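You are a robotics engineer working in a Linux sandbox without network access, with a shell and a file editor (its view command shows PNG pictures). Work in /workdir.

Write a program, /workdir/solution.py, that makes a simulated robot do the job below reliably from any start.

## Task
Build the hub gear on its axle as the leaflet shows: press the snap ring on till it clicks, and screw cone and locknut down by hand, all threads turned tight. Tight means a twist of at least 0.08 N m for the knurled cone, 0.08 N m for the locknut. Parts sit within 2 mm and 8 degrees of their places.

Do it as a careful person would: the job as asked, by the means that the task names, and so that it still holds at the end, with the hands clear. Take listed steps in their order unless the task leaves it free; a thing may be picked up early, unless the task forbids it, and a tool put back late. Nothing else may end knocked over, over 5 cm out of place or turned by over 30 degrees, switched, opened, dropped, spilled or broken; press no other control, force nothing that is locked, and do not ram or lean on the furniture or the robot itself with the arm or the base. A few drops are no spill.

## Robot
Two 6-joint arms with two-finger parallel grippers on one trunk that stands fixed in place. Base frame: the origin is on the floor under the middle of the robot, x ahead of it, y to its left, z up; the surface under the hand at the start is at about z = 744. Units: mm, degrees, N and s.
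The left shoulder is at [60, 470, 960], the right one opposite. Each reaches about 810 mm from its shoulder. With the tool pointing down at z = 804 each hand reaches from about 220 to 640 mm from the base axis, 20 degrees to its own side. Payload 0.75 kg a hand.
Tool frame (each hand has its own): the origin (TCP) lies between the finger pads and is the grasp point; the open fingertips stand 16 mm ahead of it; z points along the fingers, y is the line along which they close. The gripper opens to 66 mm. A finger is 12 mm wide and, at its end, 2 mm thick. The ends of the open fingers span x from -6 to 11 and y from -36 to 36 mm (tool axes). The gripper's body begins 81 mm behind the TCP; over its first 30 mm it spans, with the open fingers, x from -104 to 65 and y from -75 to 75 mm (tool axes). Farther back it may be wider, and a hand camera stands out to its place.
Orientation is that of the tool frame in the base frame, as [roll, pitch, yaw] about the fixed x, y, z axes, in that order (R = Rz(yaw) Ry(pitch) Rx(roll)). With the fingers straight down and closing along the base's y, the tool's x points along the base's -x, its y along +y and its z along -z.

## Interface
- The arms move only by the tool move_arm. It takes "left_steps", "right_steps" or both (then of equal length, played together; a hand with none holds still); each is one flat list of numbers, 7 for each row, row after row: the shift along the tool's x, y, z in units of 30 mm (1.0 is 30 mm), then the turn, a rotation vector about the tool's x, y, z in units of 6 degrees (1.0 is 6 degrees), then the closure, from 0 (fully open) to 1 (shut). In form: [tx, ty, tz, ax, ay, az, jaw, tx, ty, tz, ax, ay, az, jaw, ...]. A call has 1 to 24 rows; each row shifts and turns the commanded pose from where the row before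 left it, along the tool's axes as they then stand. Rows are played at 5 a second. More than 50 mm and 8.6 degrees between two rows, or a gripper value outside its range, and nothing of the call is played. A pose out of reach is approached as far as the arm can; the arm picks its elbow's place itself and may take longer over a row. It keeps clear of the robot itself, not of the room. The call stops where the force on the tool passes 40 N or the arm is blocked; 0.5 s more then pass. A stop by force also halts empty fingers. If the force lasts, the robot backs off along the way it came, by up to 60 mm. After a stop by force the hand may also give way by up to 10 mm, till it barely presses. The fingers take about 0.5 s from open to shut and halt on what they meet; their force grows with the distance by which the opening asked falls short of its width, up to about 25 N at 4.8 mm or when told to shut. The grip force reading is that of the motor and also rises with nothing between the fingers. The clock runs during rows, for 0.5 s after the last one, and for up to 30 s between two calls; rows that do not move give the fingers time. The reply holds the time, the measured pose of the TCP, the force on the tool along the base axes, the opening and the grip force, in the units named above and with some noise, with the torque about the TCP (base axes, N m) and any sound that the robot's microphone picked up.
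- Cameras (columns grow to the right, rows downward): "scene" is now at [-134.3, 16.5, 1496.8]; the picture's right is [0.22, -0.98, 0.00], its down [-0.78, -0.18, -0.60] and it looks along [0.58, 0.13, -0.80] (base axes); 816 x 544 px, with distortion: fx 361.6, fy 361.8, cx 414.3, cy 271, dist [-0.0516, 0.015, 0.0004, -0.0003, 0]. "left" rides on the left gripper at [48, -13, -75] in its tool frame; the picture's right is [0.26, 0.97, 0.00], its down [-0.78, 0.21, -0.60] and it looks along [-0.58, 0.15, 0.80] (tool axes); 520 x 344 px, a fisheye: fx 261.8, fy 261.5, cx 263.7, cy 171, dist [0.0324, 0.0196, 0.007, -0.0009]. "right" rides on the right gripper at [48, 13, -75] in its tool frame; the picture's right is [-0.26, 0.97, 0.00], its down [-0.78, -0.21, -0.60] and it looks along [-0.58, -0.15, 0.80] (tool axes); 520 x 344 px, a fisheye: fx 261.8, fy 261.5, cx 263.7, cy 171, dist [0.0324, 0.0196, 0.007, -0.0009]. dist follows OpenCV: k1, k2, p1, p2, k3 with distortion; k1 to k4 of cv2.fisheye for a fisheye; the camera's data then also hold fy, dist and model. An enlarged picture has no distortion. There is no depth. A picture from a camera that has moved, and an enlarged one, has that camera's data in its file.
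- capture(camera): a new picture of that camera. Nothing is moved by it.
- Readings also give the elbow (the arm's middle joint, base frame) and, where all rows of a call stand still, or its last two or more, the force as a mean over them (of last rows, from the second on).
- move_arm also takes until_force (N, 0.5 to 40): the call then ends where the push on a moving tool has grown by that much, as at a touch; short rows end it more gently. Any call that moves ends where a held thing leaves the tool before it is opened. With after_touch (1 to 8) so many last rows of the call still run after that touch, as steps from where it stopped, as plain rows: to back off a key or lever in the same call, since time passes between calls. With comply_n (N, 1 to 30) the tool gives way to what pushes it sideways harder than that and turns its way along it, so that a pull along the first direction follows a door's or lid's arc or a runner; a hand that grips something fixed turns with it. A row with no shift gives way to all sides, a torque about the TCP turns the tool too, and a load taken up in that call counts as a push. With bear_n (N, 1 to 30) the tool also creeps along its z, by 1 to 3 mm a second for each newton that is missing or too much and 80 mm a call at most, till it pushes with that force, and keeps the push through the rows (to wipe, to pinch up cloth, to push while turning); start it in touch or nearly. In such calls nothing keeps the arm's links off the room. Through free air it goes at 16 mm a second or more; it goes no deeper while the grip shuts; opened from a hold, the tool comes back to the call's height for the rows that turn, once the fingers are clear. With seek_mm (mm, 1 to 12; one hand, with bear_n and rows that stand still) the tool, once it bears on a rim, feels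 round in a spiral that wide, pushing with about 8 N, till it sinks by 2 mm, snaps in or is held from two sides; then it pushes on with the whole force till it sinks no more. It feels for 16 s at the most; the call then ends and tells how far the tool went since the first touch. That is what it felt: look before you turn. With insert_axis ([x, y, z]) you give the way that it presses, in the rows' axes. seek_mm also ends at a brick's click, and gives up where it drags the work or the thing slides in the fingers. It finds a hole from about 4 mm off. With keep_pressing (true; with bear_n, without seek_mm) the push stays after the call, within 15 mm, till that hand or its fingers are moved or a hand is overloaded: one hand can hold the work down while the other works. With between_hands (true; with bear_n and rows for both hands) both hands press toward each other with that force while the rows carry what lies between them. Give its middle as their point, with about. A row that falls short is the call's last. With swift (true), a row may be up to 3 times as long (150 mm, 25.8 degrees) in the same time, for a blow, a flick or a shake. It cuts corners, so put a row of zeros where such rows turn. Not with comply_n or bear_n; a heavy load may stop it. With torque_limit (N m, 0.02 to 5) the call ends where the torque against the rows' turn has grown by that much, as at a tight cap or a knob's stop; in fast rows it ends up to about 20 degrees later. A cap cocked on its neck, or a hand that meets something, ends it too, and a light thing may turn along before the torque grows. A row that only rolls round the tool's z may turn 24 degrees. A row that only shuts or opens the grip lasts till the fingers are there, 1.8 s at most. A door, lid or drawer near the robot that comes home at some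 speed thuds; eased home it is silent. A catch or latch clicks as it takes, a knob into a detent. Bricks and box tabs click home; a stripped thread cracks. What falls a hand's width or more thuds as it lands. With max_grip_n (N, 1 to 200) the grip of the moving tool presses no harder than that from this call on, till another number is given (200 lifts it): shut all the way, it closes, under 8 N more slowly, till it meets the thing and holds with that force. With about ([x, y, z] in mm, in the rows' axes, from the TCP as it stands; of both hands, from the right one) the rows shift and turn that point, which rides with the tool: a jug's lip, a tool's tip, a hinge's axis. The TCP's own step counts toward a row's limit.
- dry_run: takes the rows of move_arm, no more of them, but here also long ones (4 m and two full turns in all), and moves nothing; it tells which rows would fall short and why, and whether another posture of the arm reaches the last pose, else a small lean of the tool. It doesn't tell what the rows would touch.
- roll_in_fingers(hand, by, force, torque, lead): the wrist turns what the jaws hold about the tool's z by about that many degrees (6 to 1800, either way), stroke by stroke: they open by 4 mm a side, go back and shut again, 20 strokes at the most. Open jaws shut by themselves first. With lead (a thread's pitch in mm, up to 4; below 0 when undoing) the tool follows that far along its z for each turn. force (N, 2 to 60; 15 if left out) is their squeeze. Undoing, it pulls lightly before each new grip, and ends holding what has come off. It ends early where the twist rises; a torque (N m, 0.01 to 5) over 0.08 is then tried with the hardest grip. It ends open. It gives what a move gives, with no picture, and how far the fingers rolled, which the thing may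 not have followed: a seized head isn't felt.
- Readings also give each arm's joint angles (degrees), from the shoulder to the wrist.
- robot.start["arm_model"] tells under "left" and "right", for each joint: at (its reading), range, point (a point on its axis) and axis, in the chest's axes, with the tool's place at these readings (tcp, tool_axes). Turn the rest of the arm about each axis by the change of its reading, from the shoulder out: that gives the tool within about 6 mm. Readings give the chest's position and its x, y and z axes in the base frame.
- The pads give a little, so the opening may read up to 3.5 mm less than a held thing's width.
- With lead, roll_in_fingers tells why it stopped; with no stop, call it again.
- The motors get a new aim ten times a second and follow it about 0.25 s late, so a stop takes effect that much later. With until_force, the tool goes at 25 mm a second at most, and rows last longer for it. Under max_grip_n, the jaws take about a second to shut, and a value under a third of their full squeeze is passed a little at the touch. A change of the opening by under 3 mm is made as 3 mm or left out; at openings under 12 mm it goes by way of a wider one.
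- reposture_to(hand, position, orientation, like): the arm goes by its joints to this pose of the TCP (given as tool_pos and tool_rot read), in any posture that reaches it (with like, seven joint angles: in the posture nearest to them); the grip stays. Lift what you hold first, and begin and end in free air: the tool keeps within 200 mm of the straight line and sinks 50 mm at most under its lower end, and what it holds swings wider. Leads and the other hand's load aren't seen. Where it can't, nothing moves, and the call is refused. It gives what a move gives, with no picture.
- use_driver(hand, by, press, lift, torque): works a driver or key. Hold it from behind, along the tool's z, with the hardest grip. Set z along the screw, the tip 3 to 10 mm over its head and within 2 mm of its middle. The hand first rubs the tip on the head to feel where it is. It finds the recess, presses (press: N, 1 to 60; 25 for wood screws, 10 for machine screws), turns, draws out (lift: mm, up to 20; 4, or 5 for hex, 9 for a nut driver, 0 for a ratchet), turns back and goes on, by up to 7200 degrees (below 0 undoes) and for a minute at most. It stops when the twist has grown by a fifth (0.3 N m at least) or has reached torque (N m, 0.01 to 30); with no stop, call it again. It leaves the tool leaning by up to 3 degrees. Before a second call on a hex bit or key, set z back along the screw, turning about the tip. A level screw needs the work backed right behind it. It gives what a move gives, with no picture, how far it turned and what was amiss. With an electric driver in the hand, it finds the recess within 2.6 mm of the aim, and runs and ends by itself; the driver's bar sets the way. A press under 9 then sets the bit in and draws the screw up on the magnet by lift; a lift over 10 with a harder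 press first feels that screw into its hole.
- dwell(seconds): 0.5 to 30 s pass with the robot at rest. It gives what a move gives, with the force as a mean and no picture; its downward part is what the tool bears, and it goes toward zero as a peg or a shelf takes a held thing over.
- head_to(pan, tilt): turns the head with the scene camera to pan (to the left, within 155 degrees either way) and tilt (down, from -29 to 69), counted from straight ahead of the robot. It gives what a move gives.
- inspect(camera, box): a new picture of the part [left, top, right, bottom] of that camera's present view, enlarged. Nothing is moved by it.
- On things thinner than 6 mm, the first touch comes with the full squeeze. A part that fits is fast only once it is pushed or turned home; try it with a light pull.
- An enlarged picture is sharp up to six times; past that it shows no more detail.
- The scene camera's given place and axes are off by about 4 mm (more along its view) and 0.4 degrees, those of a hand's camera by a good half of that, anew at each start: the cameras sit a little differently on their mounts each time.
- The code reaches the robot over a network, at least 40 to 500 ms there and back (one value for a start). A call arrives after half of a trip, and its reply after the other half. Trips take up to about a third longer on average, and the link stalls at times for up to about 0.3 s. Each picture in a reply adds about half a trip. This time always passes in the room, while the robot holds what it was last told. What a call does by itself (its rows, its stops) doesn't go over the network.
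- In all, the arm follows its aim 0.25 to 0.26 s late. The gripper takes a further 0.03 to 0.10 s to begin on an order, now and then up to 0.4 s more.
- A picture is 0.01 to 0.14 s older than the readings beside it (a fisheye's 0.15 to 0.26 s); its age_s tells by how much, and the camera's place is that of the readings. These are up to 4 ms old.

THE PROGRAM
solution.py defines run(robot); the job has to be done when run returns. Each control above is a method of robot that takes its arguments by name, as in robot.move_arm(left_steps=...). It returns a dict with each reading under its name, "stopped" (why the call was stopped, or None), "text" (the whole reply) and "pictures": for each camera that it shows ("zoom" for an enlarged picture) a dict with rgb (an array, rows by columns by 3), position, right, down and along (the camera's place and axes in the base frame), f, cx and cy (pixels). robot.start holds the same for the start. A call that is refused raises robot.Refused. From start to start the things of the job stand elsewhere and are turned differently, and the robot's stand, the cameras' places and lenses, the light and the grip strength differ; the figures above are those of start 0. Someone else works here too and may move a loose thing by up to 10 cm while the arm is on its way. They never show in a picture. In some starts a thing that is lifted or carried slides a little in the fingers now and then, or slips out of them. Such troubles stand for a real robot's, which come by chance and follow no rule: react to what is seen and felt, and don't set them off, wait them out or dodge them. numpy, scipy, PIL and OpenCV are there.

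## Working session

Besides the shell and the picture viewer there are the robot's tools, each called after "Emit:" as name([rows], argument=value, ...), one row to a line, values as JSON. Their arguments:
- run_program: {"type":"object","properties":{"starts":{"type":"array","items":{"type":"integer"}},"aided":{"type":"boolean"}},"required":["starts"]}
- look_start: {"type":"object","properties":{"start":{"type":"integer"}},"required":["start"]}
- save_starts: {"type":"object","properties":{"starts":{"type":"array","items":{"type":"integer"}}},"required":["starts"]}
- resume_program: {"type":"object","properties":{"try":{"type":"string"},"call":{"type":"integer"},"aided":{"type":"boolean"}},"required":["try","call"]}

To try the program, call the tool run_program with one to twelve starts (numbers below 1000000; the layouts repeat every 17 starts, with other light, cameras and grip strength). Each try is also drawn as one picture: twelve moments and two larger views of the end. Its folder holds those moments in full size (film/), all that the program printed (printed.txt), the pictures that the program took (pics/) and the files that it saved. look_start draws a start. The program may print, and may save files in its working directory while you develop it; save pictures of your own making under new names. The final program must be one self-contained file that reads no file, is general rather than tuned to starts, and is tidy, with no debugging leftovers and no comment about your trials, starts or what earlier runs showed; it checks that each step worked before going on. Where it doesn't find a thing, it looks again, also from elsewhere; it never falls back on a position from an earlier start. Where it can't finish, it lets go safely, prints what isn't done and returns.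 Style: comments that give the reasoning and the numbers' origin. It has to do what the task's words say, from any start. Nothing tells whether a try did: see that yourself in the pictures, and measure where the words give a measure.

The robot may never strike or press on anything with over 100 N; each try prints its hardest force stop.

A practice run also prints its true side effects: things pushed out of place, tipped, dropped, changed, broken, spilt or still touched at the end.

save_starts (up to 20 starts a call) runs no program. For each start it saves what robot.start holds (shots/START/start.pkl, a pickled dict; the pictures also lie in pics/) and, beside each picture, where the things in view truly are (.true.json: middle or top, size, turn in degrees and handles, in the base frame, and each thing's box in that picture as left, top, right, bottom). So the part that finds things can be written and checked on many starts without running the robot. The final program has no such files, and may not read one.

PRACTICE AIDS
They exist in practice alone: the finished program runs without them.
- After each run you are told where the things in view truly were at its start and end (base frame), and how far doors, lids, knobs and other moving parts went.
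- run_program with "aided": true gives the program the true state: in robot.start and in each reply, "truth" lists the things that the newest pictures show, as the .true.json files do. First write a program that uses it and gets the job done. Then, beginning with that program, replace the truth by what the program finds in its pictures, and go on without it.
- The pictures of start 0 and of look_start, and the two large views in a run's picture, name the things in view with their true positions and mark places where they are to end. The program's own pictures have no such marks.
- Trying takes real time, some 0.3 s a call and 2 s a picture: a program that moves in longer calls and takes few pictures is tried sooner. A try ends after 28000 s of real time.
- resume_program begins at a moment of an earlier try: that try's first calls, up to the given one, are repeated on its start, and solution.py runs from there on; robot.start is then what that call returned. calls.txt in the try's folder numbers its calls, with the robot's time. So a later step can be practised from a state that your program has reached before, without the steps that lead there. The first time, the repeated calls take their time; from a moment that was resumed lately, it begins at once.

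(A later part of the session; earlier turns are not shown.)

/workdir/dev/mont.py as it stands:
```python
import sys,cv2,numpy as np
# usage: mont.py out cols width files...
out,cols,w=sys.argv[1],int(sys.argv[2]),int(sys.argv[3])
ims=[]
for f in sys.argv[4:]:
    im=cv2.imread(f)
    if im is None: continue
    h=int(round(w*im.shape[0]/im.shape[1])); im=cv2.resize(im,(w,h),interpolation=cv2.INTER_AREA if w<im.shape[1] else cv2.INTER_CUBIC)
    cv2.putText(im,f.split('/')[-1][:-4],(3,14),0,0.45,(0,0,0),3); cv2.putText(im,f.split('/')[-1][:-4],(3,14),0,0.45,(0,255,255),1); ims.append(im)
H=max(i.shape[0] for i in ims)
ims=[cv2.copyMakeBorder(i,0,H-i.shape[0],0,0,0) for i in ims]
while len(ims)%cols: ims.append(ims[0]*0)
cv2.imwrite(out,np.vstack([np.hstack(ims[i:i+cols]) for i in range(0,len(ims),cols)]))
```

```bash
cd /workdir; cat src/75_planning.py src/80_handling.py src/90_job.py; cat dev/dbg.py
```

```text
# ---------------------------------------------------------------------------------------------
# Choosing which hand takes which part, and how.
# ---------------------------------------------------------------------------------------------

RELAY = 3.0  # the cost of laying a part down on its way, to take it anew


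class Seat:
    """Where a part belongs: its pose in the frame of its host (None: the axle), the height over
    that at which it meets something to slide onto, and from how high it may be let go."""

    def __init__(self, host, local, mouth=0.0, drop=0.0):
        self.host, self.local, self.mouth, self.drop = host, local, mouth, drop
        self.costs = self.lifts = None


class Plan:
    def __init__(self, cost, arm, part, grip, tilt, seat=None, turn=0.0, lift=0.0):
        self.cost, self.arm, self.part, self.grip, self.tilt = cost, arm, part, grip, tilt
        self.seat, self.turn, self.lift = seat, turn, lift

    @property
    def hold(self):
        return grip_pose(self.part.kind, self.grip, self.tilt)

    @property
    def tool(self):
        return self.part.T @ self.hold


class Planner(Cell):
    def seat_pose(self, seat):
        return (self.bench.axle if seat.host is None else seat.host.T) @ seat.local

    def rate_seat(self, part, seat):
        lifts = np.linspace(0, seat.drop, math.ceil(seat.drop / 1.5) + 1)
        seat.costs, seat.lifts = self.bench.grip_costs(self.arms, part, self.seat_pose(seat), seat.mouth + RUN_UP,
                                                       lifts, 3, 2.5 if seat.mouth else 1)
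        if part.kind is PAWL_KIND and seat.mouth:
            seat.costs[:, ::2] = np.inf
        return seat.costs.min()

    def match(self, part, costs, seat):
        """The best way to take a part, whose grips have these costs, straight to a seat."""
        kind, best = part.kind, Plan(np.inf, None, part, None, None)
        for turn in range(0, 360, kind.turn):
            shift = round(turn / 360 * len(kind.grips))
            total = costs + np.roll(seat.costs, -shift, 1)
            a, g, t = np.unravel_index(total.argmin(), total.shape)
            if total[a, g, t] < best.cost:
                best = Plan(total[a, g, t], self.arms[a], part, kind.grips[g], TILTS[t], seat, turn,
                            seat.lifts[(g + shift) % len(kind.grips), t])
        return best

    def stopovers(self, part, arms):
        """A few roomy places on the mat that these arms reach well, as seats."""
        def badness(spot):
            return 40 / min(spot[1], 30) + sum(max(norm((spot[0] - SHOULDERS[a.side])[:2]) - 470, 0) / 40 for a in arms)

        chosen = []
        for point, _ in sorted(self.bench.free_spots(part), key=badness):
            if len(chosen) < 3 and all(norm(point - other) > 30 for other in chosen):
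                chosen.append(point)
        seats = [Seat(None, inverse(self.bench.axle) @ pose(point, rot_z(yaw)), drop=0.0)
                 for point in chosen for yaw in range(0, part.kind.turn, 30 if part.kind is PAWL_KIND else 60)]
        return [seat for seat in seats if self.rate_seat(part, seat) < np.inf]

    def choose(self, parts, seats):
        """The next move: the easiest one of the best pairing of parts and seats. Where no one grip
        suits both ends, the move goes to a stopover on the mat."""
        picks = {part: self.bench.grip_costs(self.arms, part, part.T)[0] for part in parts}
        plans = {(part, seat): self.match(part, picks[part], seat) for part in parts for seat in seats}

        def cost(pair):
            return min(plans[pair].cost, picks[pair[0]].min() + pair[1].costs.min() + RELAY, 100)

        pairings = [list(zip(order, others)) for order in permutations(parts) for others in permutations(seats)]
        part, seat = min(min(pairings, key=lambda pairs: sum(map(cost, pairs))), key=cost)
        best, least = plans[part, seat], plans[part, seat].cost
        print('  choose', part.kind.name, f'direct {least:.1f} pick {picks[part].min():.1f} seat {seat.costs.min():.1f}')  #dbg
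        if cost((part, seat)) < least:
            ends = [self.arms[costs.min((1, 2)).argmin()] for costs in (picks[part], seat.costs)]
            for stop in self.stopovers(part, ends):
                first = self.match(part, picks[part], stop)
                total = first.cost + self.match(part, stop.costs, seat).cost
                if total < least:
                    best, least = first, total
        if least == np.inf:
            raise Trouble(f"no hand can take the {part.kind.name} to its place")
        return best


# ---------------------------------------------------------------------------------------------
# Picking parts up and putting them in their places. Each arm keeps an error of its own of some
# tenths of a mm, so the hand that does a job measures both the part and the place with its camera.
# ---------------------------------------------------------------------------------------------

class Fitter(Planner):
    def sight(self, arm, part, T, margin):
        """A close-up of a part at T, with what may hide it."""
        kind = part.kind
        middle = apply(T, [0, 0, kind.height / 2])
        view = arm.look(middle, math.hypot(kind.radius, kind.height / 2) + margin)
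        if view is None:
            raise Trouble(f"the {kind.name} is out of the camera's view")
        hiders = self.bench.hiders(view, middle, kind.radius, self.bench.family(part))
        return view, hiders + ([arm.fingers(0.1)] if part is arm.part else arm.hiders(0.8))

    def see_loose(self, arm, part):
        kind = part.kind
        view, hiders = self.sight(arm, part, part.T, 14)
        T = locate(view, kind, part.T[:3, 3], self.bench.axle, hiders, 8, 3)
        T = refine([(view, hiders)], kind.shape, T, spread(3, 3, 6, 0.7 + lean_of(T) / 10), reaches=(6, 4, 3, 2)).T
        score = agreement(view, kind.shape, T, hiders)
        show('far ' + kind.name, view, [(kind.shape, T, hiders)], f'{score:.2f}')  #dbg
        print(f'    loose {kind.name} score {score:.2f} lean {lean_of(T):.0f}', pose_step(T, part.T)[:3], T[:3, 3])  #dbg
        if score < 0.42:
            self.refuted.append((kind, part.T[:3, 3]))
            raise Trouble(f"the {kind.name} is not where it was")
        part.T = T

    def see_held(self, arm):
        """Measure how the part lies in the fingers; it may have slid."""
        kind, expected = arm.part.kind, arm.tool @ arm.held
        view, hiders = self.sight(arm, arm.part, expected, 6)
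        prior = spread(1.0, 1.2, 4, 0.6)
        T = refine([(view, hiders)], kind.shape, expected, prior, reaches=(12, 8, 5, 3, 2, 2)).T
        score = agreement(view, kind.shape, T, hiders)
        if score < 0.7:
            guesses = [turned(guess, angle * arm.tool[:3, 1], apply(arm.tool, PADS))
                       for guess in twists(kind, expected, 9) for angle in (0, -4, 4, -8, 8)]
            other, merit = lock_on(view, kind.shape, guesses, 6, hiders, spread(2, 2, 4), expected)
            T, score = (other, merit) if merit > score + 0.08 else (T, score)
        show('held ' + kind.name, view, [(kind.shape, T, hiders)], f'{score:.2f}')  #dbg
        print(f'    held {kind.name} score {score:.2f} w {arm.width}', pose_step(inverse(arm.tool) @ T, arm.held))  #dbg
        if score < 0.3:
            raise Trouble(f"the {kind.name} does not lie in the hand as it should")
        arm.held = inverse(arm.tool) @ T

    def see_stand(self, arm):
        axle = self.bench.axle
        view = arm.look(apply(axle, [[x, y, 0] for x, y in rectangle(32, 32)] + [[0, 0, AXLE_TOP]]), 4)
        if view is None:
            return axle
        hiders = [(p.kind.shape, p.T, 0.7) for p in self.bench.known() if p.built] + arm.hiders(1.5)
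        fit = refine([(view, hiders)], AXLE, axle, spread(0.8, 0.08, 0.3, 0.4), reaches=(6, 4, 3, 2))
        show('stand', view, [(AXLE, fit.T, hiders)], f'{fit.share:.2f}')  #dbg
        print(f'    stand share {fit.share:.2f} n {fit.count}', pose_step(fit.T, axle))  #dbg
        return fit.T

    def see_built(self, arm, part):
        """Measure a part that sits on the axle, with all that it bears: it has some play there and
        may have turned. A far turn is believed only if it fits clearly better."""
        kind, shape = part.kind, Shape()
        for member in self.bench.family(part):
            shape.add(member.kind.shape, inverse(part.T) @ member.T)
        view, hiders = self.sight(arm, part, part.T, 4)
        expected = pose(self.seat_pose(part.seat)[:3, 3], rot_z(yaw_of(part.T)))
        (T, score), (other, merit) = (lock_on(view, shape, twists(kind, expected, span, step), 2, hiders,
                                              spread(0.8, 0.3, 3, 0.4), expected) for span, step in ((8, 1), (90, 1.3)))
        T, score = (other, merit) if merit > score + 0.04 else (T, score)
        show('built ' + kind.name, view, [(shape, T, hiders)], f'{score:.2f}')  #dbg
        print(f'    built {kind.name} score {score:.2f}', pose_step(T, self.seat_pose(part.seat)))  #dbg
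        self.bench.move(part, T)
        return T

    def see_host(self, arm, seat):
        if not seat.mouth:
            return self.bench.axle
        return self.see_stand(arm) if seat.host is None else self.see_built(arm, seat.host)

    def see_seated(self, arm, part, T, span):
        """Whether a part is seen in a pose that it should have; it may hang up to a span higher."""
        kind = part.kind
        view, hiders = self.sight(arm, part, shifted(T, span / 2 * UP), 3 + span / 2)
        guesses = [shifted(guess, height * UP) for guess in twists(kind, T, 9) for height in np.arange(0, span + 1, 2)]
        seen, score = lock_on(view, kind.shape, guesses, 2.5, hiders, spread(0.4, 2, 4, 2), T)
        miss = pose_step(seen, T)
        show('check ' + kind.name, view, [(kind.shape, seen, hiders)], f'{score:.2f}')  #dbg
        print(f'    check {kind.name} score {score:.2f}', miss)  #dbg
        good = score > 0.35 and norm(miss[:2]) < 1.9 and abs(miss[2]) < 1.9 and lean_of(seen) < 5
        part.T = pose(T[:3, 3], rot_z(yaw_of(seen))) if score > 0.35 else T
        return good

    def way_in(self, arm, goal, width):
        """The line along which the hand, with what it holds, best comes down to a pose."""
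        lines, costs = zip(*arm.slants(goal))
        steps = np.array([[height * line for height in (7, 14, RUN_UP)] for line in lines])
        clear = self.bench.clearance(apply(goal, arm.outline(width)) + steps[:, :, None]).min(1)
        return lines[np.argmin(costs + 6 / np.clip(clear, 0.1, 6))]

    def hover(self, plan):
        kind = plan.part.kind
        self.take(plan.arm)
        self.travel(plan.arm, shifted(plan.tool, max(RUN_UP, kind.height - kind.tip + 20) * UP), OPENING)

    def grasp(self, plan):
        """Come down over a part with open fingers and shut them on it."""
        arm, part, width = plan.arm, plan.part, plan.grip[1]
        arm.opening = opening_for(width)
        arm.approach(plan.tool, PADS, self.way_in(arm, plan.tool, arm.opening))
        short = (apply(arm.tool, PADS) - apply(plan.tool, PADS))[2]
        if short < 2.5:
            arm.send([], 0, rest=1)
        print(f'    shut: short {short:.1f} width {arm.width} of {width}', pose_step(arm.tool, plan.tool))  #dbg
        # The pads give, so the opening reads about 1 mm less than the part is wide.
        if short >= 2.5 or abs(arm.width + 1 - width) > 2:
            arm.go([arm.q], opening_for(width), rest=3)
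            arm.rise(30)
            raise Trouble(f"the fingers did not get hold of the {part.kind.name}")
        arm.held = inverse(arm.tool) @ part.T
        arm.held[1, 3] -= apply(arm.held, [*plan.grip[2], part.kind.tip])[1]

    def pick(self, plan):
        """Take a loose part. The close look may call for another grip, and that for another look."""
        part, kind = plan.part, plan.part.kind
        for firmness in (1, 2, 4, 8):
            self.hover(plan)
            before, tool = plan, plan.tool
            self.see_loose(plan.arm, part)
            other = [[[0.6 * (arm is not plan.arm) + 0.3 * (grip is not plan.grip) + 0.3 * (tilt != plan.tilt)
                       for tilt in TILTS] for grip in kind.grips] for arm in self.arms]
            plan = self.match(part, self.bench.grip_costs(self.arms, part, part.T)[0] + firmness * np.array(other), plan.seat)
            if plan.cost > before.cost + 4:
                raise Trouble(f"the {kind.name} lies otherwise than it seemed")
            change = pose_step(plan.tool, tool)
            if plan.arm is before.arm and norm(change[3:]) < 25 and norm(change[:3]) < 10:
                break
        else:
            raise Trouble(f"no grip on the {kind.name} is settled on")
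        print(f'  pick {kind.name} {plan.arm.side} cost {plan.cost:.1f} b {plan.grip[0]:.0f} tilt {plan.tilt} turn {plan.turn} lift {plan.lift:.1f}')  #dbg
        self.grasp(plan)
        plan.arm.part, part.T = part, None
        plan.arm.rise(25, rest=2)
        self.see_held(plan.arm)
        return plan

    def aim(self, plan, host=None):
        """The tool pose that has the held part in its seat."""
        arm, seat = plan.arm, plan.seat
        T = (self.seat_pose(seat) if host is None else host @ seat.local) @ pose(rotation=rot_z(plan.turn))
        if plan.part.kind.turn < 10:
            T = T @ pose(rotation=rot_z(wrap(yaw_of(T @ plan.hold @ arm.held) - yaw_of(T))))
        return T @ inverse(arm.held)

    def sink(self, arm, goal, point, lag):
        """Go straight down to a pose and 2 mm beyond. The soft arm pushes with about 1.3 N for each mm
        that it falls behind, so it gives up at a lag. Returns how far over the pose it stays."""
        height = above = (apply(arm.tool, point) - apply(goal, point))[2]
        trace = []  #dbg
        while True:
            trace.append((height, *(apply(arm.tool, point) - apply(goal, point))[:2], above - height))  #dbg
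            step = min(lag - max(above - height, 0), height + 2, 4.5)
            if step < 1:
                print('    sink', *[f'{h:.0f}:{l:.1f}' for h, _, _, l in trace], np.array(trace[-1][1:3]))  #dbg
                return above
            arm.shift(-step * UP)
            height, above = height - step, (apply(arm.tool, point) - apply(goal, point))[2]

    def insert(self, plan):
        """Bring the held part into its seat; where it lands on the rim, look again and try again.
        Returns the pose of the seat."""
        arm, seat = plan.arm, plan.seat
        # Parts that go beside the axle first come down a little farther from it.
        away = (self.seat_pose(seat) - self.bench.axle)[:3, 3] * [1, 1, 0]
        away = 4 * unit(away) * (10 < norm(away) < 25)
        self.travel(arm, shifted(self.aim(plan), (seat.mouth + RUN_UP) * UP + away))
        # If two tries at the place as it is seen miss, the next ones go round it.
        for attempt, aside in enumerate([0 * UP] * 2 + [polar(r, 144 * k + 40 * r) for r in (0.8, 1.5) for k in range(5)]):
            self.see_held(arm)
            host = self.see_host(arm, seat)
            goal, point = self.aim(plan, host), arm.held[:3, 3]
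            entry = shifted(goal, seat.mouth * UP)
            arm.approach(shifted(entry, aside), point, self.way_in(arm, entry, arm.width), 1.0)
            above = self.sink(arm, shifted(goal, (plan.lift + 2 * (plan.lift > 0)) * UP), point, 4.5 + attempt // 4 * 1.5)
            above += 2 * (plan.lift > 0)
            print(f'    attempt {attempt}: above {above:.1f} lift {plan.lift:.1f} mouth {seat.mouth:.0f}')  #dbg
            if above < 2.5 and (not seat.mouth or above + plan.lift < seat.mouth - 2.2):
                return host @ seat.local
            arm.go([arm.q] + arm.line(shifted(goal, (seat.mouth + RUN_UP) * UP), arm.tool, 6), rest=2)
        raise Trouble(f"the {plan.part.kind.name} does not go into its place")

    def let_go(self, arm, width):
        """Take the push off, open a little and rise."""
        arm.go([arm.q], rest=0)
        arm.send([], opening_for(width, 3), rest=1)
        arm.part = None
        arm.rise(30, rest=2)

    def put(self, plan):
        arm, part, seat = plan.arm, plan.part, plan.seat
        T = self.insert(plan)
        part.T = pose(T[:3, 3], rot_z(yaw_of(arm.tool @ arm.held)))
        self.let_go(arm, plan.grip[1])
        if seat.mouth:
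            if not self.see_seated(arm, part, part.T, min(seat.mouth, 8)):
                print('NOT SEATED', part.kind.name)  #dbg
            part.seat = seat

    def stroke(self, plan, angle, drop=0.0, **options):
        """Swing the hand about the axle, sinking by so many mm on the way."""
        arm, start, axis = plan.arm, plan.arm.wanted, self.bench.axle[:3, 3]
        shares = np.linspace(0, 1, int(abs(angle) / 8) + 2)[1:]
        arm.send([arm.lead(arm.readings_for(shifted(turned(start, angle * s * UP, axis), -drop * s * UP))) for s in shares],
                 rest=1, **options)

    def plan_stroke(self, part, angle):
        """The grip for the longest easy stroke, up to an angle, on a part that sits on the axle."""
        kind = part.kind
        costs = worst = self.bench.grip_costs(self.arms, part, part.T, RUN_UP, gap=4, care=0.5)[0]
        step, best = math.copysign(360 / len(kind.grips), angle), None
        for k in range(1, math.ceil(angle / step - 0.01) + 1):
            worst = np.maximum(worst, np.roll(costs, -k * int(np.sign(angle)), 1))
            a, g, t = np.unravel_index(worst.argmin(), worst.shape)
            if worst[a, g, t] > costs.min() + 1.5:
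                break
            best = Plan(worst[a, g, t], self.arms[a], part, kind.grips[g], TILTS[t], turn=step * min(k, angle / step))
        if best is None or best.cost == np.inf:
            raise Trouble(f"no hand can turn the {kind.name}")
        return best

    def turn(self, part, yaw):
        """Turn a part that sits on the axle to a yaw."""
        for _ in range(6):
            if abs(wrap(yaw - yaw_of(part.T))) < 3:
                return
            plan = self.plan_stroke(part, wrap(yaw - yaw_of(part.T)))
            print(f'  turn {part.kind.name} {plan.arm.side} by {plan.turn:.0f} tilt {plan.tilt} cost {plan.cost:.1f}')  #dbg
            self.hover(plan)
            self.see_built(plan.arm, part)
            self.grasp(plan)
            self.stroke(plan, plan.turn)
            self.bench.move(part, part.T @ pose(rotation=rot_z(wrap(yaw_of(plan.arm.tool @ plan.arm.held) - yaw_of(part.T)))))
            self.let_go(plan.arm, plan.grip[1])
            self.see_built(plan.arm, part)


# ---------------------------------------------------------------------------------------------
# The job, in the leaflet's order.
# ---------------------------------------------------------------------------------------------

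class Job(Fitter):
    def top(self, kind):
        return [p for p in self.bench.parts if p.kind is kind and p.built][-1]

    def on_axle(self, height, mouth=AXLE_TOP, drop=2.0):
        """A seat around the axle, turned as the leaflet draws it."""
        return [Seat(None, pose([0, 0, height], rot_z(-90)), mouth - height, drop)]

    def on(self, kind, point, mouth, drop, yaws=(0,)):
        """Seats at a point of a built part, repeated at these angles about its axis."""
        return [Seat(self.top(kind), pose(rotation=rot_z(yaw)) @ pose(point), mouth, drop) for yaw in yaws]

    def steps(self):
        """Each kind of part with its seats; heights were measured on the kit."""
        yield CAGE, self.on_axle(29, 53, 4)
        yield CARRIER, self.on_axle(35, SUN_TOP)
        yield PIN, self.on(CARRIER, [0, PIN_CIRCLE, 3], 7, 3, (0, 120, 240))
        yield PLANET, self.on(CARRIER, [0, PIN_CIRCLE, 10], 13, 4, (0, 120, 240))
        yield GEAR_RING, self.on_axle(45)
        yield PAWL_KIND, self.on(GEAR_RING, [0, POCKET_RADIUS, 17], 5, 1, (0, 180))
        yield CLUTCH, self.on_axle(62)
        yield BALL_RING, self.on(GEAR_RING, [0, 0, 17], 13, 2)
        yield CAGE, self.on(BALL_RING, [0, 0, 15], 6, 3)
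        yield DRIVER, self.on_axle(75)
        yield DUST_RING, self.on(DRIVER, [0, 0, 12], 10, 2)
        yield SPROCKET, self.on(DRIVER, [0, 0, 15], 7, 2)

    def ease(self, part, seat):
        """The hand can hardly reach over the axle into the carrier's far hole, so the carrier is
        turned by a third, which leaves it standing as before."""
        host, start = seat.host, seat.host.T
        yaws = [-90 + 120 * (round((yaw_of(start) + 90) / 120) + k) for k in (-1, 1)]
        costs = []
        for yaw in yaws:
            self.bench.move(host, pose(start[:3, 3], rot_z(yaw)))
            costs.append(self.rate_seat(part, seat))
        self.bench.move(host, start)
        self.turn(host, yaws[np.argmin(costs)])
        self.rate_seat(part, seat)

    def fill(self, kind, seats):
        """Get one more part into one of these free seats, or a step nearer to it."""
        parts = [p for p in self.bench.known() if p.kind is kind and not p.built]
        if not parts:
            raise Trouble(f"no {kind.name} is to be seen")
        costs = [self.rate_seat(parts[0], seat) for seat in seats]
        if kind in (PIN, PLANET) and min(costs) > 5:
            self.ease(parts[0], seats[np.argmin(costs)])
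        self.put(self.pick(self.choose(parts, seats)))

    def lay_down(self, arm):
        """Put what the hand holds on a free place of the mat, in the grip that it has."""
        part, tool = arm.part, inverse(arm.held)
        grips = [(g, t) for g in range(len(part.kind.grips)) for t in range(len(TILTS))]
        g, t = min(grips, key=lambda gt: norm(pose_step(grip_pose(part.kind, part.kind.grips[gt[0]], TILTS[gt[1]]), tool)[3:]))
        costs = np.full((2, len(part.kind.grips), len(TILTS)), np.inf)
        costs[self.arms.index(arm), g, t] = 0
        plan = min((self.match(part, costs, seat) for seat in self.stopovers(part, [arm])), key=lambda p: p.cost)
        self.put(plan)

    def recover(self):
        for arm in self.arms:
            if arm.part is not None and arm.width > 2:
                self.lay_down(arm)
            arm.part = None
            self.travel(arm, self.raised(arm, arm.wanted))
            arm.jump(self.raised(arm, arm.wanted, CRUISE + 20))
        self.survey()

    def build(self, kind, seats):
        troubles = 0
        while free := [seat for seat in seats if all(p.seat is not seat for p in self.bench.parts)]:
            try:
                self.fill(kind, free)
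                checkpoint(self.robot, self, f'{sum(p.built for p in self.bench.parts):02d}')  #dbg
            except Trouble as trouble:
                print(f"Trouble: {trouble}. Looking at the bench again.")
                troubles += 1
                if troubles > 3:
                    raise Trouble(f"the {kind.name} could not be fitted")
                self.recover()


def run(robot):
    robot = Counted(robot)  #dbg
    job = Job(robot)
    job.start()
    checkpoint(robot, job, '00')  #dbg
    for kind, seats in job.steps():
        job.build(kind, seats)
import pickle, os, time
np.set_printoptions(suppress=True,linewidth=200,precision=2)
LOG=[]
def overlay(view,items,scale=1,gain=1.0):
    im=np.clip(view.rgb[:,:,::-1]*gain,0,255).astype(np.uint8).copy()
    if scale!=1: im=cv2.resize(im,None,fx=scale,fy=scale,interpolation=cv2.INTER_CUBIC)
    cols=[(0,255,0),(255,0,255),(0,255,255),(0,0,255),(255,255,0)]
    for i,it in enumerate(items):
        shape,T=it[:2]; others=it[2] if len(it)>2 else ()
        p,t,_=view.visible(shape,T,others)
        for u,v in view.project(p):
            if abs(u)<5000 and abs(v)<5000: cv2.circle(im,(int(round(((u+.5)*scale-.5)*16)),int(round(((v+.5)*scale-.5)*16))),12,cols[i%5],-1,cv2.LINE_AA,4)
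    return im
def grid(ims,cols,w=None):
    if w: ims=[cv2.resize(i,(w,int(w*i.shape[0]/i.shape[1])),interpolation=cv2.INTER_AREA if w<i.shape[1] else cv2.INTER_CUBIC) for i in ims]
    H=max(i.shape[0] for i in ims); W=max(i.shape[1] for i in ims)
    ims=[cv2.copyMakeBorder(i,0,H-i.shape[0],0,W-i.shape[1],0) for i in ims]
    while len(ims)%cols: ims.append(ims[0]*0)
    return np.vstack([np.hstack(ims[i:i+cols]) for i in range(0,len(ims),cols)])
def label(im,s,y=14):
    cv2.putText(im,s,(3,y),0,0.45,(0,0,0),3); cv2.putText(im,s,(3,y),0,0.45,(0,255,255),1); return im
_N=[0]
def show(name,view,items=(),text=''):
    if view is None or not os.path.exists('pics') and 'runs' not in os.getcwd(): return
    os.makedirs('dbg',exist_ok=True); _N[0]+=1
    cv2.imwrite('dbg/%03d_%s.jpg'%(_N[0],name.replace(' ','-')),label(overlay(view,items,gain=1.15),text,30),[1,88])
    return _N[0]

class Counted:
    """wraps the robot: counts calls so that checkpoints know their call number"""
    def __init__(s,r,n=0): s._r=r; s.n=n; s.start=r.start; s.Refused=r.Refused
    def __getattr__(s,name):
        f=getattr(s._r,name)
        def g(**k):
            s.n+=1; return f(**k)
        return g
class _P(pickle.Pickler):
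    def persistent_id(s,o):
        if isinstance(o,Counted): return ('robot',)
        if isinstance(o,Kind): return ('kind',o.name)
        if isinstance(o,type) and o.__name__ in globals() and globals()[o.__name__] is o and o.__module__==Kind.__module__: return ('class',o.__name__)
        if isinstance(o,tuple) and len(o)==3 and isinstance(o[2],tuple):
            for k in KINDS:
                for i,g in enumerate(k.grips):
                    if g is o: return ('grip',k.name,i)
def checkpoint(robot,obj,name):
    os.makedirs('ck',exist_ok=True)
    with open(f'ck/{name}.pkl','wb') as f: _P(f).dump((robot.n,robot.start['pictures'],obj))
    print(f'== checkpoint {name} call {robot.n}')
def restore(robot,path):
    class U(pickle.Unpickler):
        def persistent_load(s,p):
            if p[0]=='robot': return robot
            if p[0]=='class': return globals()[p[1]]
            k=[k for k in KINDS if k.name==p[1]][0]
            return k if p[0]=='kind' else k.grips[p[2]]
    n,pics,obj=U(open(path,'rb')).load(); robot.n=n; robot.start=dict(robot.start,pictures=pics); return obj
_print=print
def print(*a,**k):
    """dev builds: indented lines go to log.txt only"""
    if os.getcwd()!='/workdir':
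        with open('log.txt','a') as f: _print(*a,**k,file=f)
        if not (a and isinstance(a[0],str) and a[0].startswith(('Trouble','Not','Done','RESULT'))): return
    _print(*a,**k)
```

```bash
cd /workdir; grep -n "planet gear\|built planet\|NOT\|turn planet\|checkpoint\|attempt" runs/035_start28/log.txt | sed -n 1,90p; ls runs/035_start28/dbg | tr '\n' ' '
```

```text
15:   found planet gear 0.95 [-135.25   27.01    0.01] 15 0
16:   found planet gear 0.94 [-159.88  -67.54    4.01] 13 0
17:   found planet gear 0.91 [-135.12 -108.35   -0.01] 10 0
24:== checkpoint 00 call 67
35:    attempt 0: above -1.2 lift 0.0 mouth 24
37:== checkpoint 01 call 101
49:    attempt 0: above -0.8 lift 0.0 mouth 19
51:== checkpoint 02 call 137
59:    built planet carrier score 0.94 [ -0.21   0.12  -0.97   0.16   0.68 119.64]
62:    attempt 0: above 4.1 lift 3.0 mouth 7
64:    built planet carrier score 0.95 [  0.11   0.93  -1.16   0.04   0.59 119.79]
67:    attempt 1: above -0.4 lift 3.0 mouth 7
69:== checkpoint 03 call 176
77:    built planet carrier score 0.89 [  0.49  -0.52  -0.8    0.78  -0.01 119.71]
80:    attempt 0: above 0.5 lift 3.0 mouth 7
82:== checkpoint 04 call 205
83:  turn planet carrier right by -119 tilt 8 cost 1.2
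84:    built planet carrier score 0.86 [ -0.52   0.71  -0.92  -0.02   0.76 120.69]
89:    built planet carrier score 0.82 [ 0.38 -0.38 -1.09  0.41  0.41  1.48]
97:    built planet carrier score 0.82 [ 0.25  0.36 -0.79 -0.42  0.35 -1.33]
100:    attempt 0: above -0.4 lift 3.0 mouth 7
102:== checkpoint 05 call 258
103:  choose planet gear direct 3.0 pick 0.9 seat 1.9
104:    loose planet gear score 0.82 lean 0 [-0.13 -0.21 -0.05] [351.02 -54.96 745.36]
105:  pick planet gear right cost 3.0 b 18 tilt 8 turn 252 lift 0.0
108:    held planet gear score 0.89 w 15.1 [ 0.46 -0.09  0.18  0.13 -0.04 -1.22]
109:    held planet gear score 0.84 w 15.1 [ 0.07  0.01 -0.04 -0.05  0.09 -0.02]
110:    built planet carrier score 0.80 [ 0.39  0.2  -1.09 -0.22  0.31 -1.63]
113:    attempt 0: above 13.7 lift 0.0 mouth 13
114:    held planet gear score 0.84 w 15.1 [-0.    0.03 -0.09 -0.04 -0.03 -0.07]
115:    built planet carrier score 0.74 [ 0.25  0.1  -1.17 -0.55  0.19 -1.28]
118:    attempt 1: above 1.2 lift 0.0 mouth 13
119:    check planet gear score 0.89 [-0.54 -0.55  1.43 -0.13 -0.38  1.82]
120:== checkpoint 06 call 299
121:  choose planet gear direct 4.2 pick 1.2 seat 2.7
122:    loose planet gear score 0.77 lean 1 [-0.62 -1.02 -0.08] [ 325.21 -150.13  749.33]
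123:  pick planet gear right cost 4.4 b 12 tilt -10 turn 258 lift 0.0
126:    held planet gear score 0.66 w 15.3 [ 0.14 -0.13  0.57  0.36  0.32  0.09]
127:    held planet gear score 0.69 w 15.3 [-0.05 -0.01  0.13 -0.81  0.28  5.87]
128:    built planet carrier score 0.89 [-0.66  0.25 -1.12  0.29  0.02 -1.67]
131:    attempt 0: above 0.7 lift 0.0 mouth 13
132:    check planet gear score 0.72 [ 0.27  0.76  1.15  0.07 -0.28 -0.08]
133:== checkpoint 07 call 331
134:  choose planet gear direct 4.2 pick 0.9 seat 3.2
135:    loose planet gear score 0.76 lean 1 [-0.79 -1.16 -0.61] [ 349.49 -191.27  744.78]
136:  pick planet gear right cost 4.4 b 90 tilt -4 turn 180 lift 1.3
139:    held planet gear score 0.77 w 15.3 [ 0.41 -0.05 -0.08 -0.05  0.05  0.27]
140:    held planet gear score 0.84 w 15.3 [ 0.03  0.06 -0.2  -0.13 -0.04 -0.1 ]
141:    built planet carrier score 0.94 [-0.02 -0.55 -0.52  0.33 -0.15 49.69]
144:    attempt 0: above 2.6 lift 1.3 mouth 13
145:    held planet gear score 0.78 w 15.3 [-0.05 -0.06  0.15  0.2   0.01 -0.04]
146:    built planet carrier score 0.67 [ 0.4  -0.21 -0.48  0.46  0.26 87.65]
150:    attempt 1: above 9.3 lift 1.3 mouth 13
151:    held planet gear score 0.72 w 15.1 [-0.05 -0.    0.    0.11 -0.07 -0.06]
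152:    built planet carrier score 0.73 [  0.64   0.4   -0.53   0.43   0.21 123.79]
155:    attempt 2: above 8.8 lift 1.3 mouth 13
156:    held planet gear score 0.72 w 15.1 [ 0.01 -0.04  0.12  0.07  0.27 -0.08]
157:    built planet carrier score 0.67 [  0.61   0.65   0.09  -0.04   1.06 122.14]
160:    attempt 3: above 8.1 lift 1.3 mouth 13
161:    held planet gear score 0.73 w 15.1 [-0.09 -0.    0.13  0.01 -0.17 -0.08]
162:    built planet carrier score 0.69 [  0.32   0.59  -0.87  -0.07   0.64 120.91]
165:    attempt 4: above 8.9 lift 1.3 mouth 13
166:    held planet gear score 0.72 w 15.1 [ 0.08 -0.01 -0.1   0.11  0.16 -0.01]
167:    built planet carrier score 0.67 [  0.57   0.72  -0.92  -0.23   0.41 120.79]
170:    attempt 5: above 8.8 lift 1.3 mouth 13
171:    held planet gear score 0.73 w 15.1 [ 0.04  0.05 -0.12 -0.08  0.32 -0.3 ]
172:    built planet carrier score 0.63 [  0.41   0.66  -0.67  -0.25   0.36 119.12]
175:    attempt 6: above 11.8 lift 1.3 mouth 13
176:    held planet gear score 0.78 w 15.1 [ 0.03  0.01 -0.05  0.    0.07 -0.07]
177:    built planet carrier score 0.70 [  0.42   0.71  -0.79  -0.04   0.68 120.63]
180:    attempt 7: above 9.1 lift 1.3 mouth 13
181:    held planet gear score 0.75 w 15.1 [ 0.07 -0.01 -0.07  0.12  0.25 -0.09]
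182:    built planet carrier score 0.65 [  0.55   0.74  -0.93  -0.11  -0.12 121.88]
186:    attempt 8: above 9.1 lift 1.3 mouth 13
187:    held planet gear score 0.74 w 15.1 [ 0.03  0.   -0.02 -0.01  0.26 -0.17]
188:    built planet carrier score 0.73 [  0.29   0.7   -1.02  -0.15   0.21 121.29]
191:    attempt 9: above 10.5 lift 1.3 mouth 13
192:    held planet gear score 0.78 w 15.1 [ 1.46  0.04  0.28 -0.4   9.73 -2.83]
193:    built planet carrier score 0.66 [  0.54   0.72  -0.64  -0.2    0.33 122.38]
196:    attempt 10: above 8.7 lift 1.3 mouth 13
197:    held planet gear score 0.83 w 15.1 [ 0.01  0.02 -0.08 -0.09 -0.13 -0.08]
198:    built planet carrier score 0.62 [  0.12   0.92  -0.82   0.1    0.79 119.4 ]
201:    attempt 11: above 9.2 lift 1.3 mouth 13
202:Trouble: the planet gear does not go into its place. Looking at the bench again.
203:    held planet gear score 0.83 w 15.1 [ 0.14 -0.02  0.05  0.04  0.1  -0.05]
206:    attempt 0: above -0.5 lift 0.0 mouth 0
217:   found planet gear 0.91 [-135.67 -114.22   -0.01] 12 0
221:  choose planet gear direct 3.2 pick 0.9 seat 2.2
222:    loose planet gear score 0.90 lean 0 [-1.31 -1.5  -0.02] [ 348.39 -197.47  745.37]
223:  pick planet gear right cost 3.3 b 282 tilt 8 turn 348 lift 0.0
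001_fingers.jpg 002_stand.jpg 003_stand.jpg 004_stand.jpg 005_fingers.jpg 006_stand.jpg 007_stand.jpg 008_stand.jpg 009_stand.jpg 010_fingers.jpg 011_stand.jpg 012_stand.jpg 013_stand.jpg 014_fingers.jpg 015_stand.jpg 016_stand.jpg 017_stand.jpg 018_stand.jpg 019_far-ball-cage.jpg 020_held-ball-cage.jpg 021_held-ball-cage.jpg 022_stand.jpg 023_check-ball-cage.jpg 024_far-planet-carrier.jpg 025_held-planet-carrier.jpg 026_held-planet-carrier.jpg 027_stand.jpg 028_check-planet-carrier.jpg 029_far-planet-pin.jpg 030_held-planet-pin.jpg 031_held-planet-pin.jpg 032_built-planet-carrier.jpg 033_held-planet-pin.jpg 034_built-planet-carrier.jpg 035_check-planet-pin.jpg 036_far-planet-pin.jpg 037_held-planet-pin.jpg 038_held-planet-pin.jpg 039_built-planet-carrier.jpg 040_check-planet-pin.jpg 041_built-planet-carrier.jpg 042_built-planet-carrier.jpg 043_far-planet-pin.jpg 044_held-planet-pin.jpg 045_held-planet-pin.jpg 046_built-planet-carrier.jpg 047_check-planet-pin.jpg 048_far-planet-gear.jpg 049_held-planet-gear.jpg 050_held-planet-gear.jpg 051_built-planet-carrier.jpg 052_held-planet-gear.jpg 053_built-planet-carrier.jpg 054_check-planet-gear.jpg 055_far-planet-gear.jpg 056_held-planet-gear.jpg 057_held-planet-gear.jpg 058_built-planet-carrier.jpg 059_check-planet-gear.jpg 060_far-planet-gear.jpg 061_held-planet-gear.jpg 062_held-planet-gear.jpg 063_built-planet-carrier.jpg 064_held-planet-gear.jpg 065_built-planet-carrier.jpg 066_held-planet-gear.jpg 067_built-planet-carrier.jpg 068_held-planet-gear.jpg 069_built-planet-carrier.jpg 070_held-planet-gear.jpg 071_built-planet-carrier.jpg 072_held-planet-gear.jpg 073_built-planet-carrier.jpg 074_held-planet-gear.jpg 075_built-planet-carrier.jpg 076_held-planet-gear.jpg 077_built-planet-carrier.jpg 078_held-planet-gear.jpg 079_built-planet-carrier.jpg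 080_held-planet-gear.jpg 081_built-planet-carrier.jpg 082_held-planet-gear.jpg 083_built-planet-carrier.jpg 084_held-planet-gear.jpg 085_built-planet-carrier.jpg 086_held-planet-gear.jpg 087_far-planet-gear.jpg 088_held-planet-gear.jpg 089_held-planet-gear.jpg 090_built-planet-carrier.jpg 091_held-planet-gear.jpg 092_built-planet-carrier.jpg 093_held-planet-gear.jpg 094_built-planet-carrier.jpg 095_held-planet-gear.jpg 096_built-planet-carrier.jpg 097_held-planet-gear.jpg 098_built-planet-carrier.jpg 099_held-planet-gear.jpg 100_built-planet-carrier.jpg 101_held-planet-gear.jpg 102_built-planet-carrier.jpg 103_held-planet-gear.jpg 104_built-planet-carrier.jpg 105_held-planet-gear.jpg 106_built-planet-carrier.jpg 107_held-planet-gear.jpg 108_built-planet-carrier.jpg 109_held-planet-gear.jpg 110_built-planet-carrier.jpg 111_held-planet-gear.jpg 112_built-planet-carrier.jpg 113_held-planet-gear.jpg 114_far-planet-gear.jpg 115_far-planet-gear.jpg 116_held-planet-gear.jpg 117_held-planet-gear.jpg 118_built-planet-carrier.jpg 119_held-planet-gear.jpg 120_built-planet-carrier.jpg 121_held-planet-gear.jpg 122_built-planet-carrier.jpg 123_held-planet-gear.jpg 124_built-planet-carrier.jpg 125_held-planet-gear.jpg 126_built-planet-carrier.jpg 127_held-planet-gear.jpg 128_built-planet-carrier.jpg 129_held-planet-gear.jpg 130_built-planet-carrier.jpg 131_held-planet-gear.jpg 132_built-planet-carrier.jpg 133_held-planet-gear.jpg 134_built-planet-carrier.jpg 135_held-planet-gear.jpg 136_built-planet-carrier.jpg 137_held-planet-gear.jpg 138_built-planet-carrier.jpg 139_held-planet-gear.jpg 140_built-planet-carrier.jpg 
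```

View /workdir/runs/035_start26/film.png

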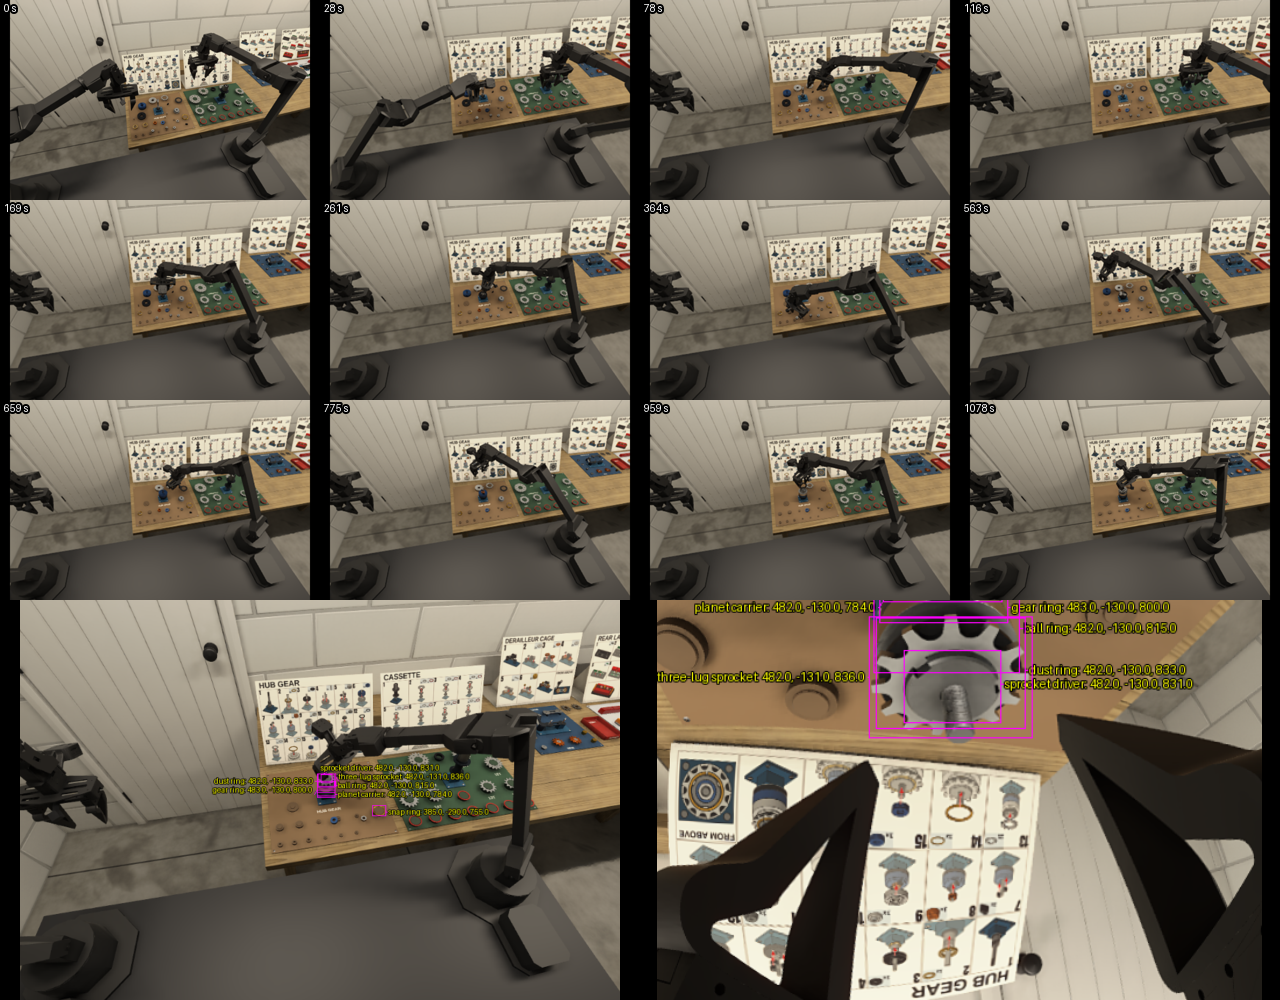

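```bash
cd /workdir; d=runs/035_start28/dbg; python3 dev/mont.py /tmp/m.png 3 520 $d/053* $d/058* $d/059* $d/063* $d/065* $d/067*; sed -n 120,150p runs/035_start28/log.txt
```

```text
== checkpoint 06 call 299
  choose planet gear direct 4.2 pick 1.2 seat 2.7
    loose planet gear score 0.77 lean 1 [-0.62 -1.02 -0.08] [ 325.21 -150.13  749.33]
  pick planet gear right cost 4.4 b 12 tilt -10 turn 258 lift 0.0
    approach [0.4 0.6 0. ] [ 0.4 -0.1 -0.5] [ 0.1 -0.2 -0.8] [0.5 0.5 1. ] elbow 95 [ 0.22 -0.14  1.  ]
    shut: short 1.0 width 15.3 of 17 [-0.27  0.73  0.6  -0.03  0.05  0.26]
    held planet gear score 0.66 w 15.3 [ 0.14 -0.13  0.57  0.36  0.32  0.09]
    held planet gear score 0.69 w 15.3 [-0.05 -0.01  0.13 -0.81  0.28  5.87]
    built planet carrier score 0.89 [-0.66  0.25 -1.12  0.29  0.02 -1.67]
    approach [ 0.5 -1.9  0.7] [0.9 0.9 2.1] [-0.1 -0.2  1. ] [ 0.3 -0.7  0.5] elbow 54 [ 0.02 -0.14  1.  ]
    sink 13:0.0 8:-0.2 4:-0.4 -1:1.8 -2:2.7 [0.   0.49]
    attempt 0: above 0.7 lift 0.0 mouth 13
    check planet gear score 0.72 [ 0.27  0.76  1.15  0.07 -0.28 -0.08]
== checkpoint 07 call 331
  choose planet gear direct 4.2 pick 0.9 seat 3.2
    loose planet gear score 0.76 lean 1 [-0.79 -1.16 -0.61] [ 349.49 -191.27  744.78]
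  pick planet gear right cost 4.4 b 90 tilt -4 turn 180 lift 1.3
    approach [0.5 0.7 0.5] [-0.1  0.5  0.3] [-0.2  0.1  0.3] [ 1.  -0.5  0. ] elbow 106 [0.22 0.14 1.  ]
    shut: short 0.0 width 15.3 of 17 [ 1.22 -0.21 -0.87  0.11 -0.17  0.03]
    held planet gear score 0.77 w 15.3 [ 0.41 -0.05 -0.08 -0.05  0.05  0.27]
    held planet gear score 0.84 w 15.3 [ 0.03  0.06 -0.2  -0.13 -0.04 -0.1 ]
    built planet carrier score 0.94 [-0.02 -0.55 -0.52  0.33 -0.15 49.69]
    approach [-1.2  0.8  1.1] [-0.   1.8 -0.1] [ 0.8 -0.4  1.4] [ 0.1 -0.3  0. ] elbow 45 [-0.01  0.14  1.  ]
    sink 9:0.0 4:0.4 0:0.8 -2:2.6 [0.6 0.3]
    attempt 0: above 2.6 lift 1.3 mouth 13
    held planet gear score 0.78 w 15.3 [-0.05 -0.06  0.15  0.2   0.01 -0.04]
    built planet carrier score 0.67 [ 0.4  -0.21 -0.48  0.46  0.26 87.65]
    redo [-1.8 -0.3 -3.3] [-1.8 -0.  -1.2] [-1.8  0.3 -0.7]
    approach [ 0.5 -1.   0.6] [ 0.4 -0.5  1.6] [ 0.3 -0.1  0.2] [0.2 0.1 0.6] elbow 45 [-0.01  0.07  1.  ]
    sink 9:0.0 5:2.7 3:4.4 [0.46 1.75]
    attempt 1: above 9.3 lift 1.3 mouth 13
```

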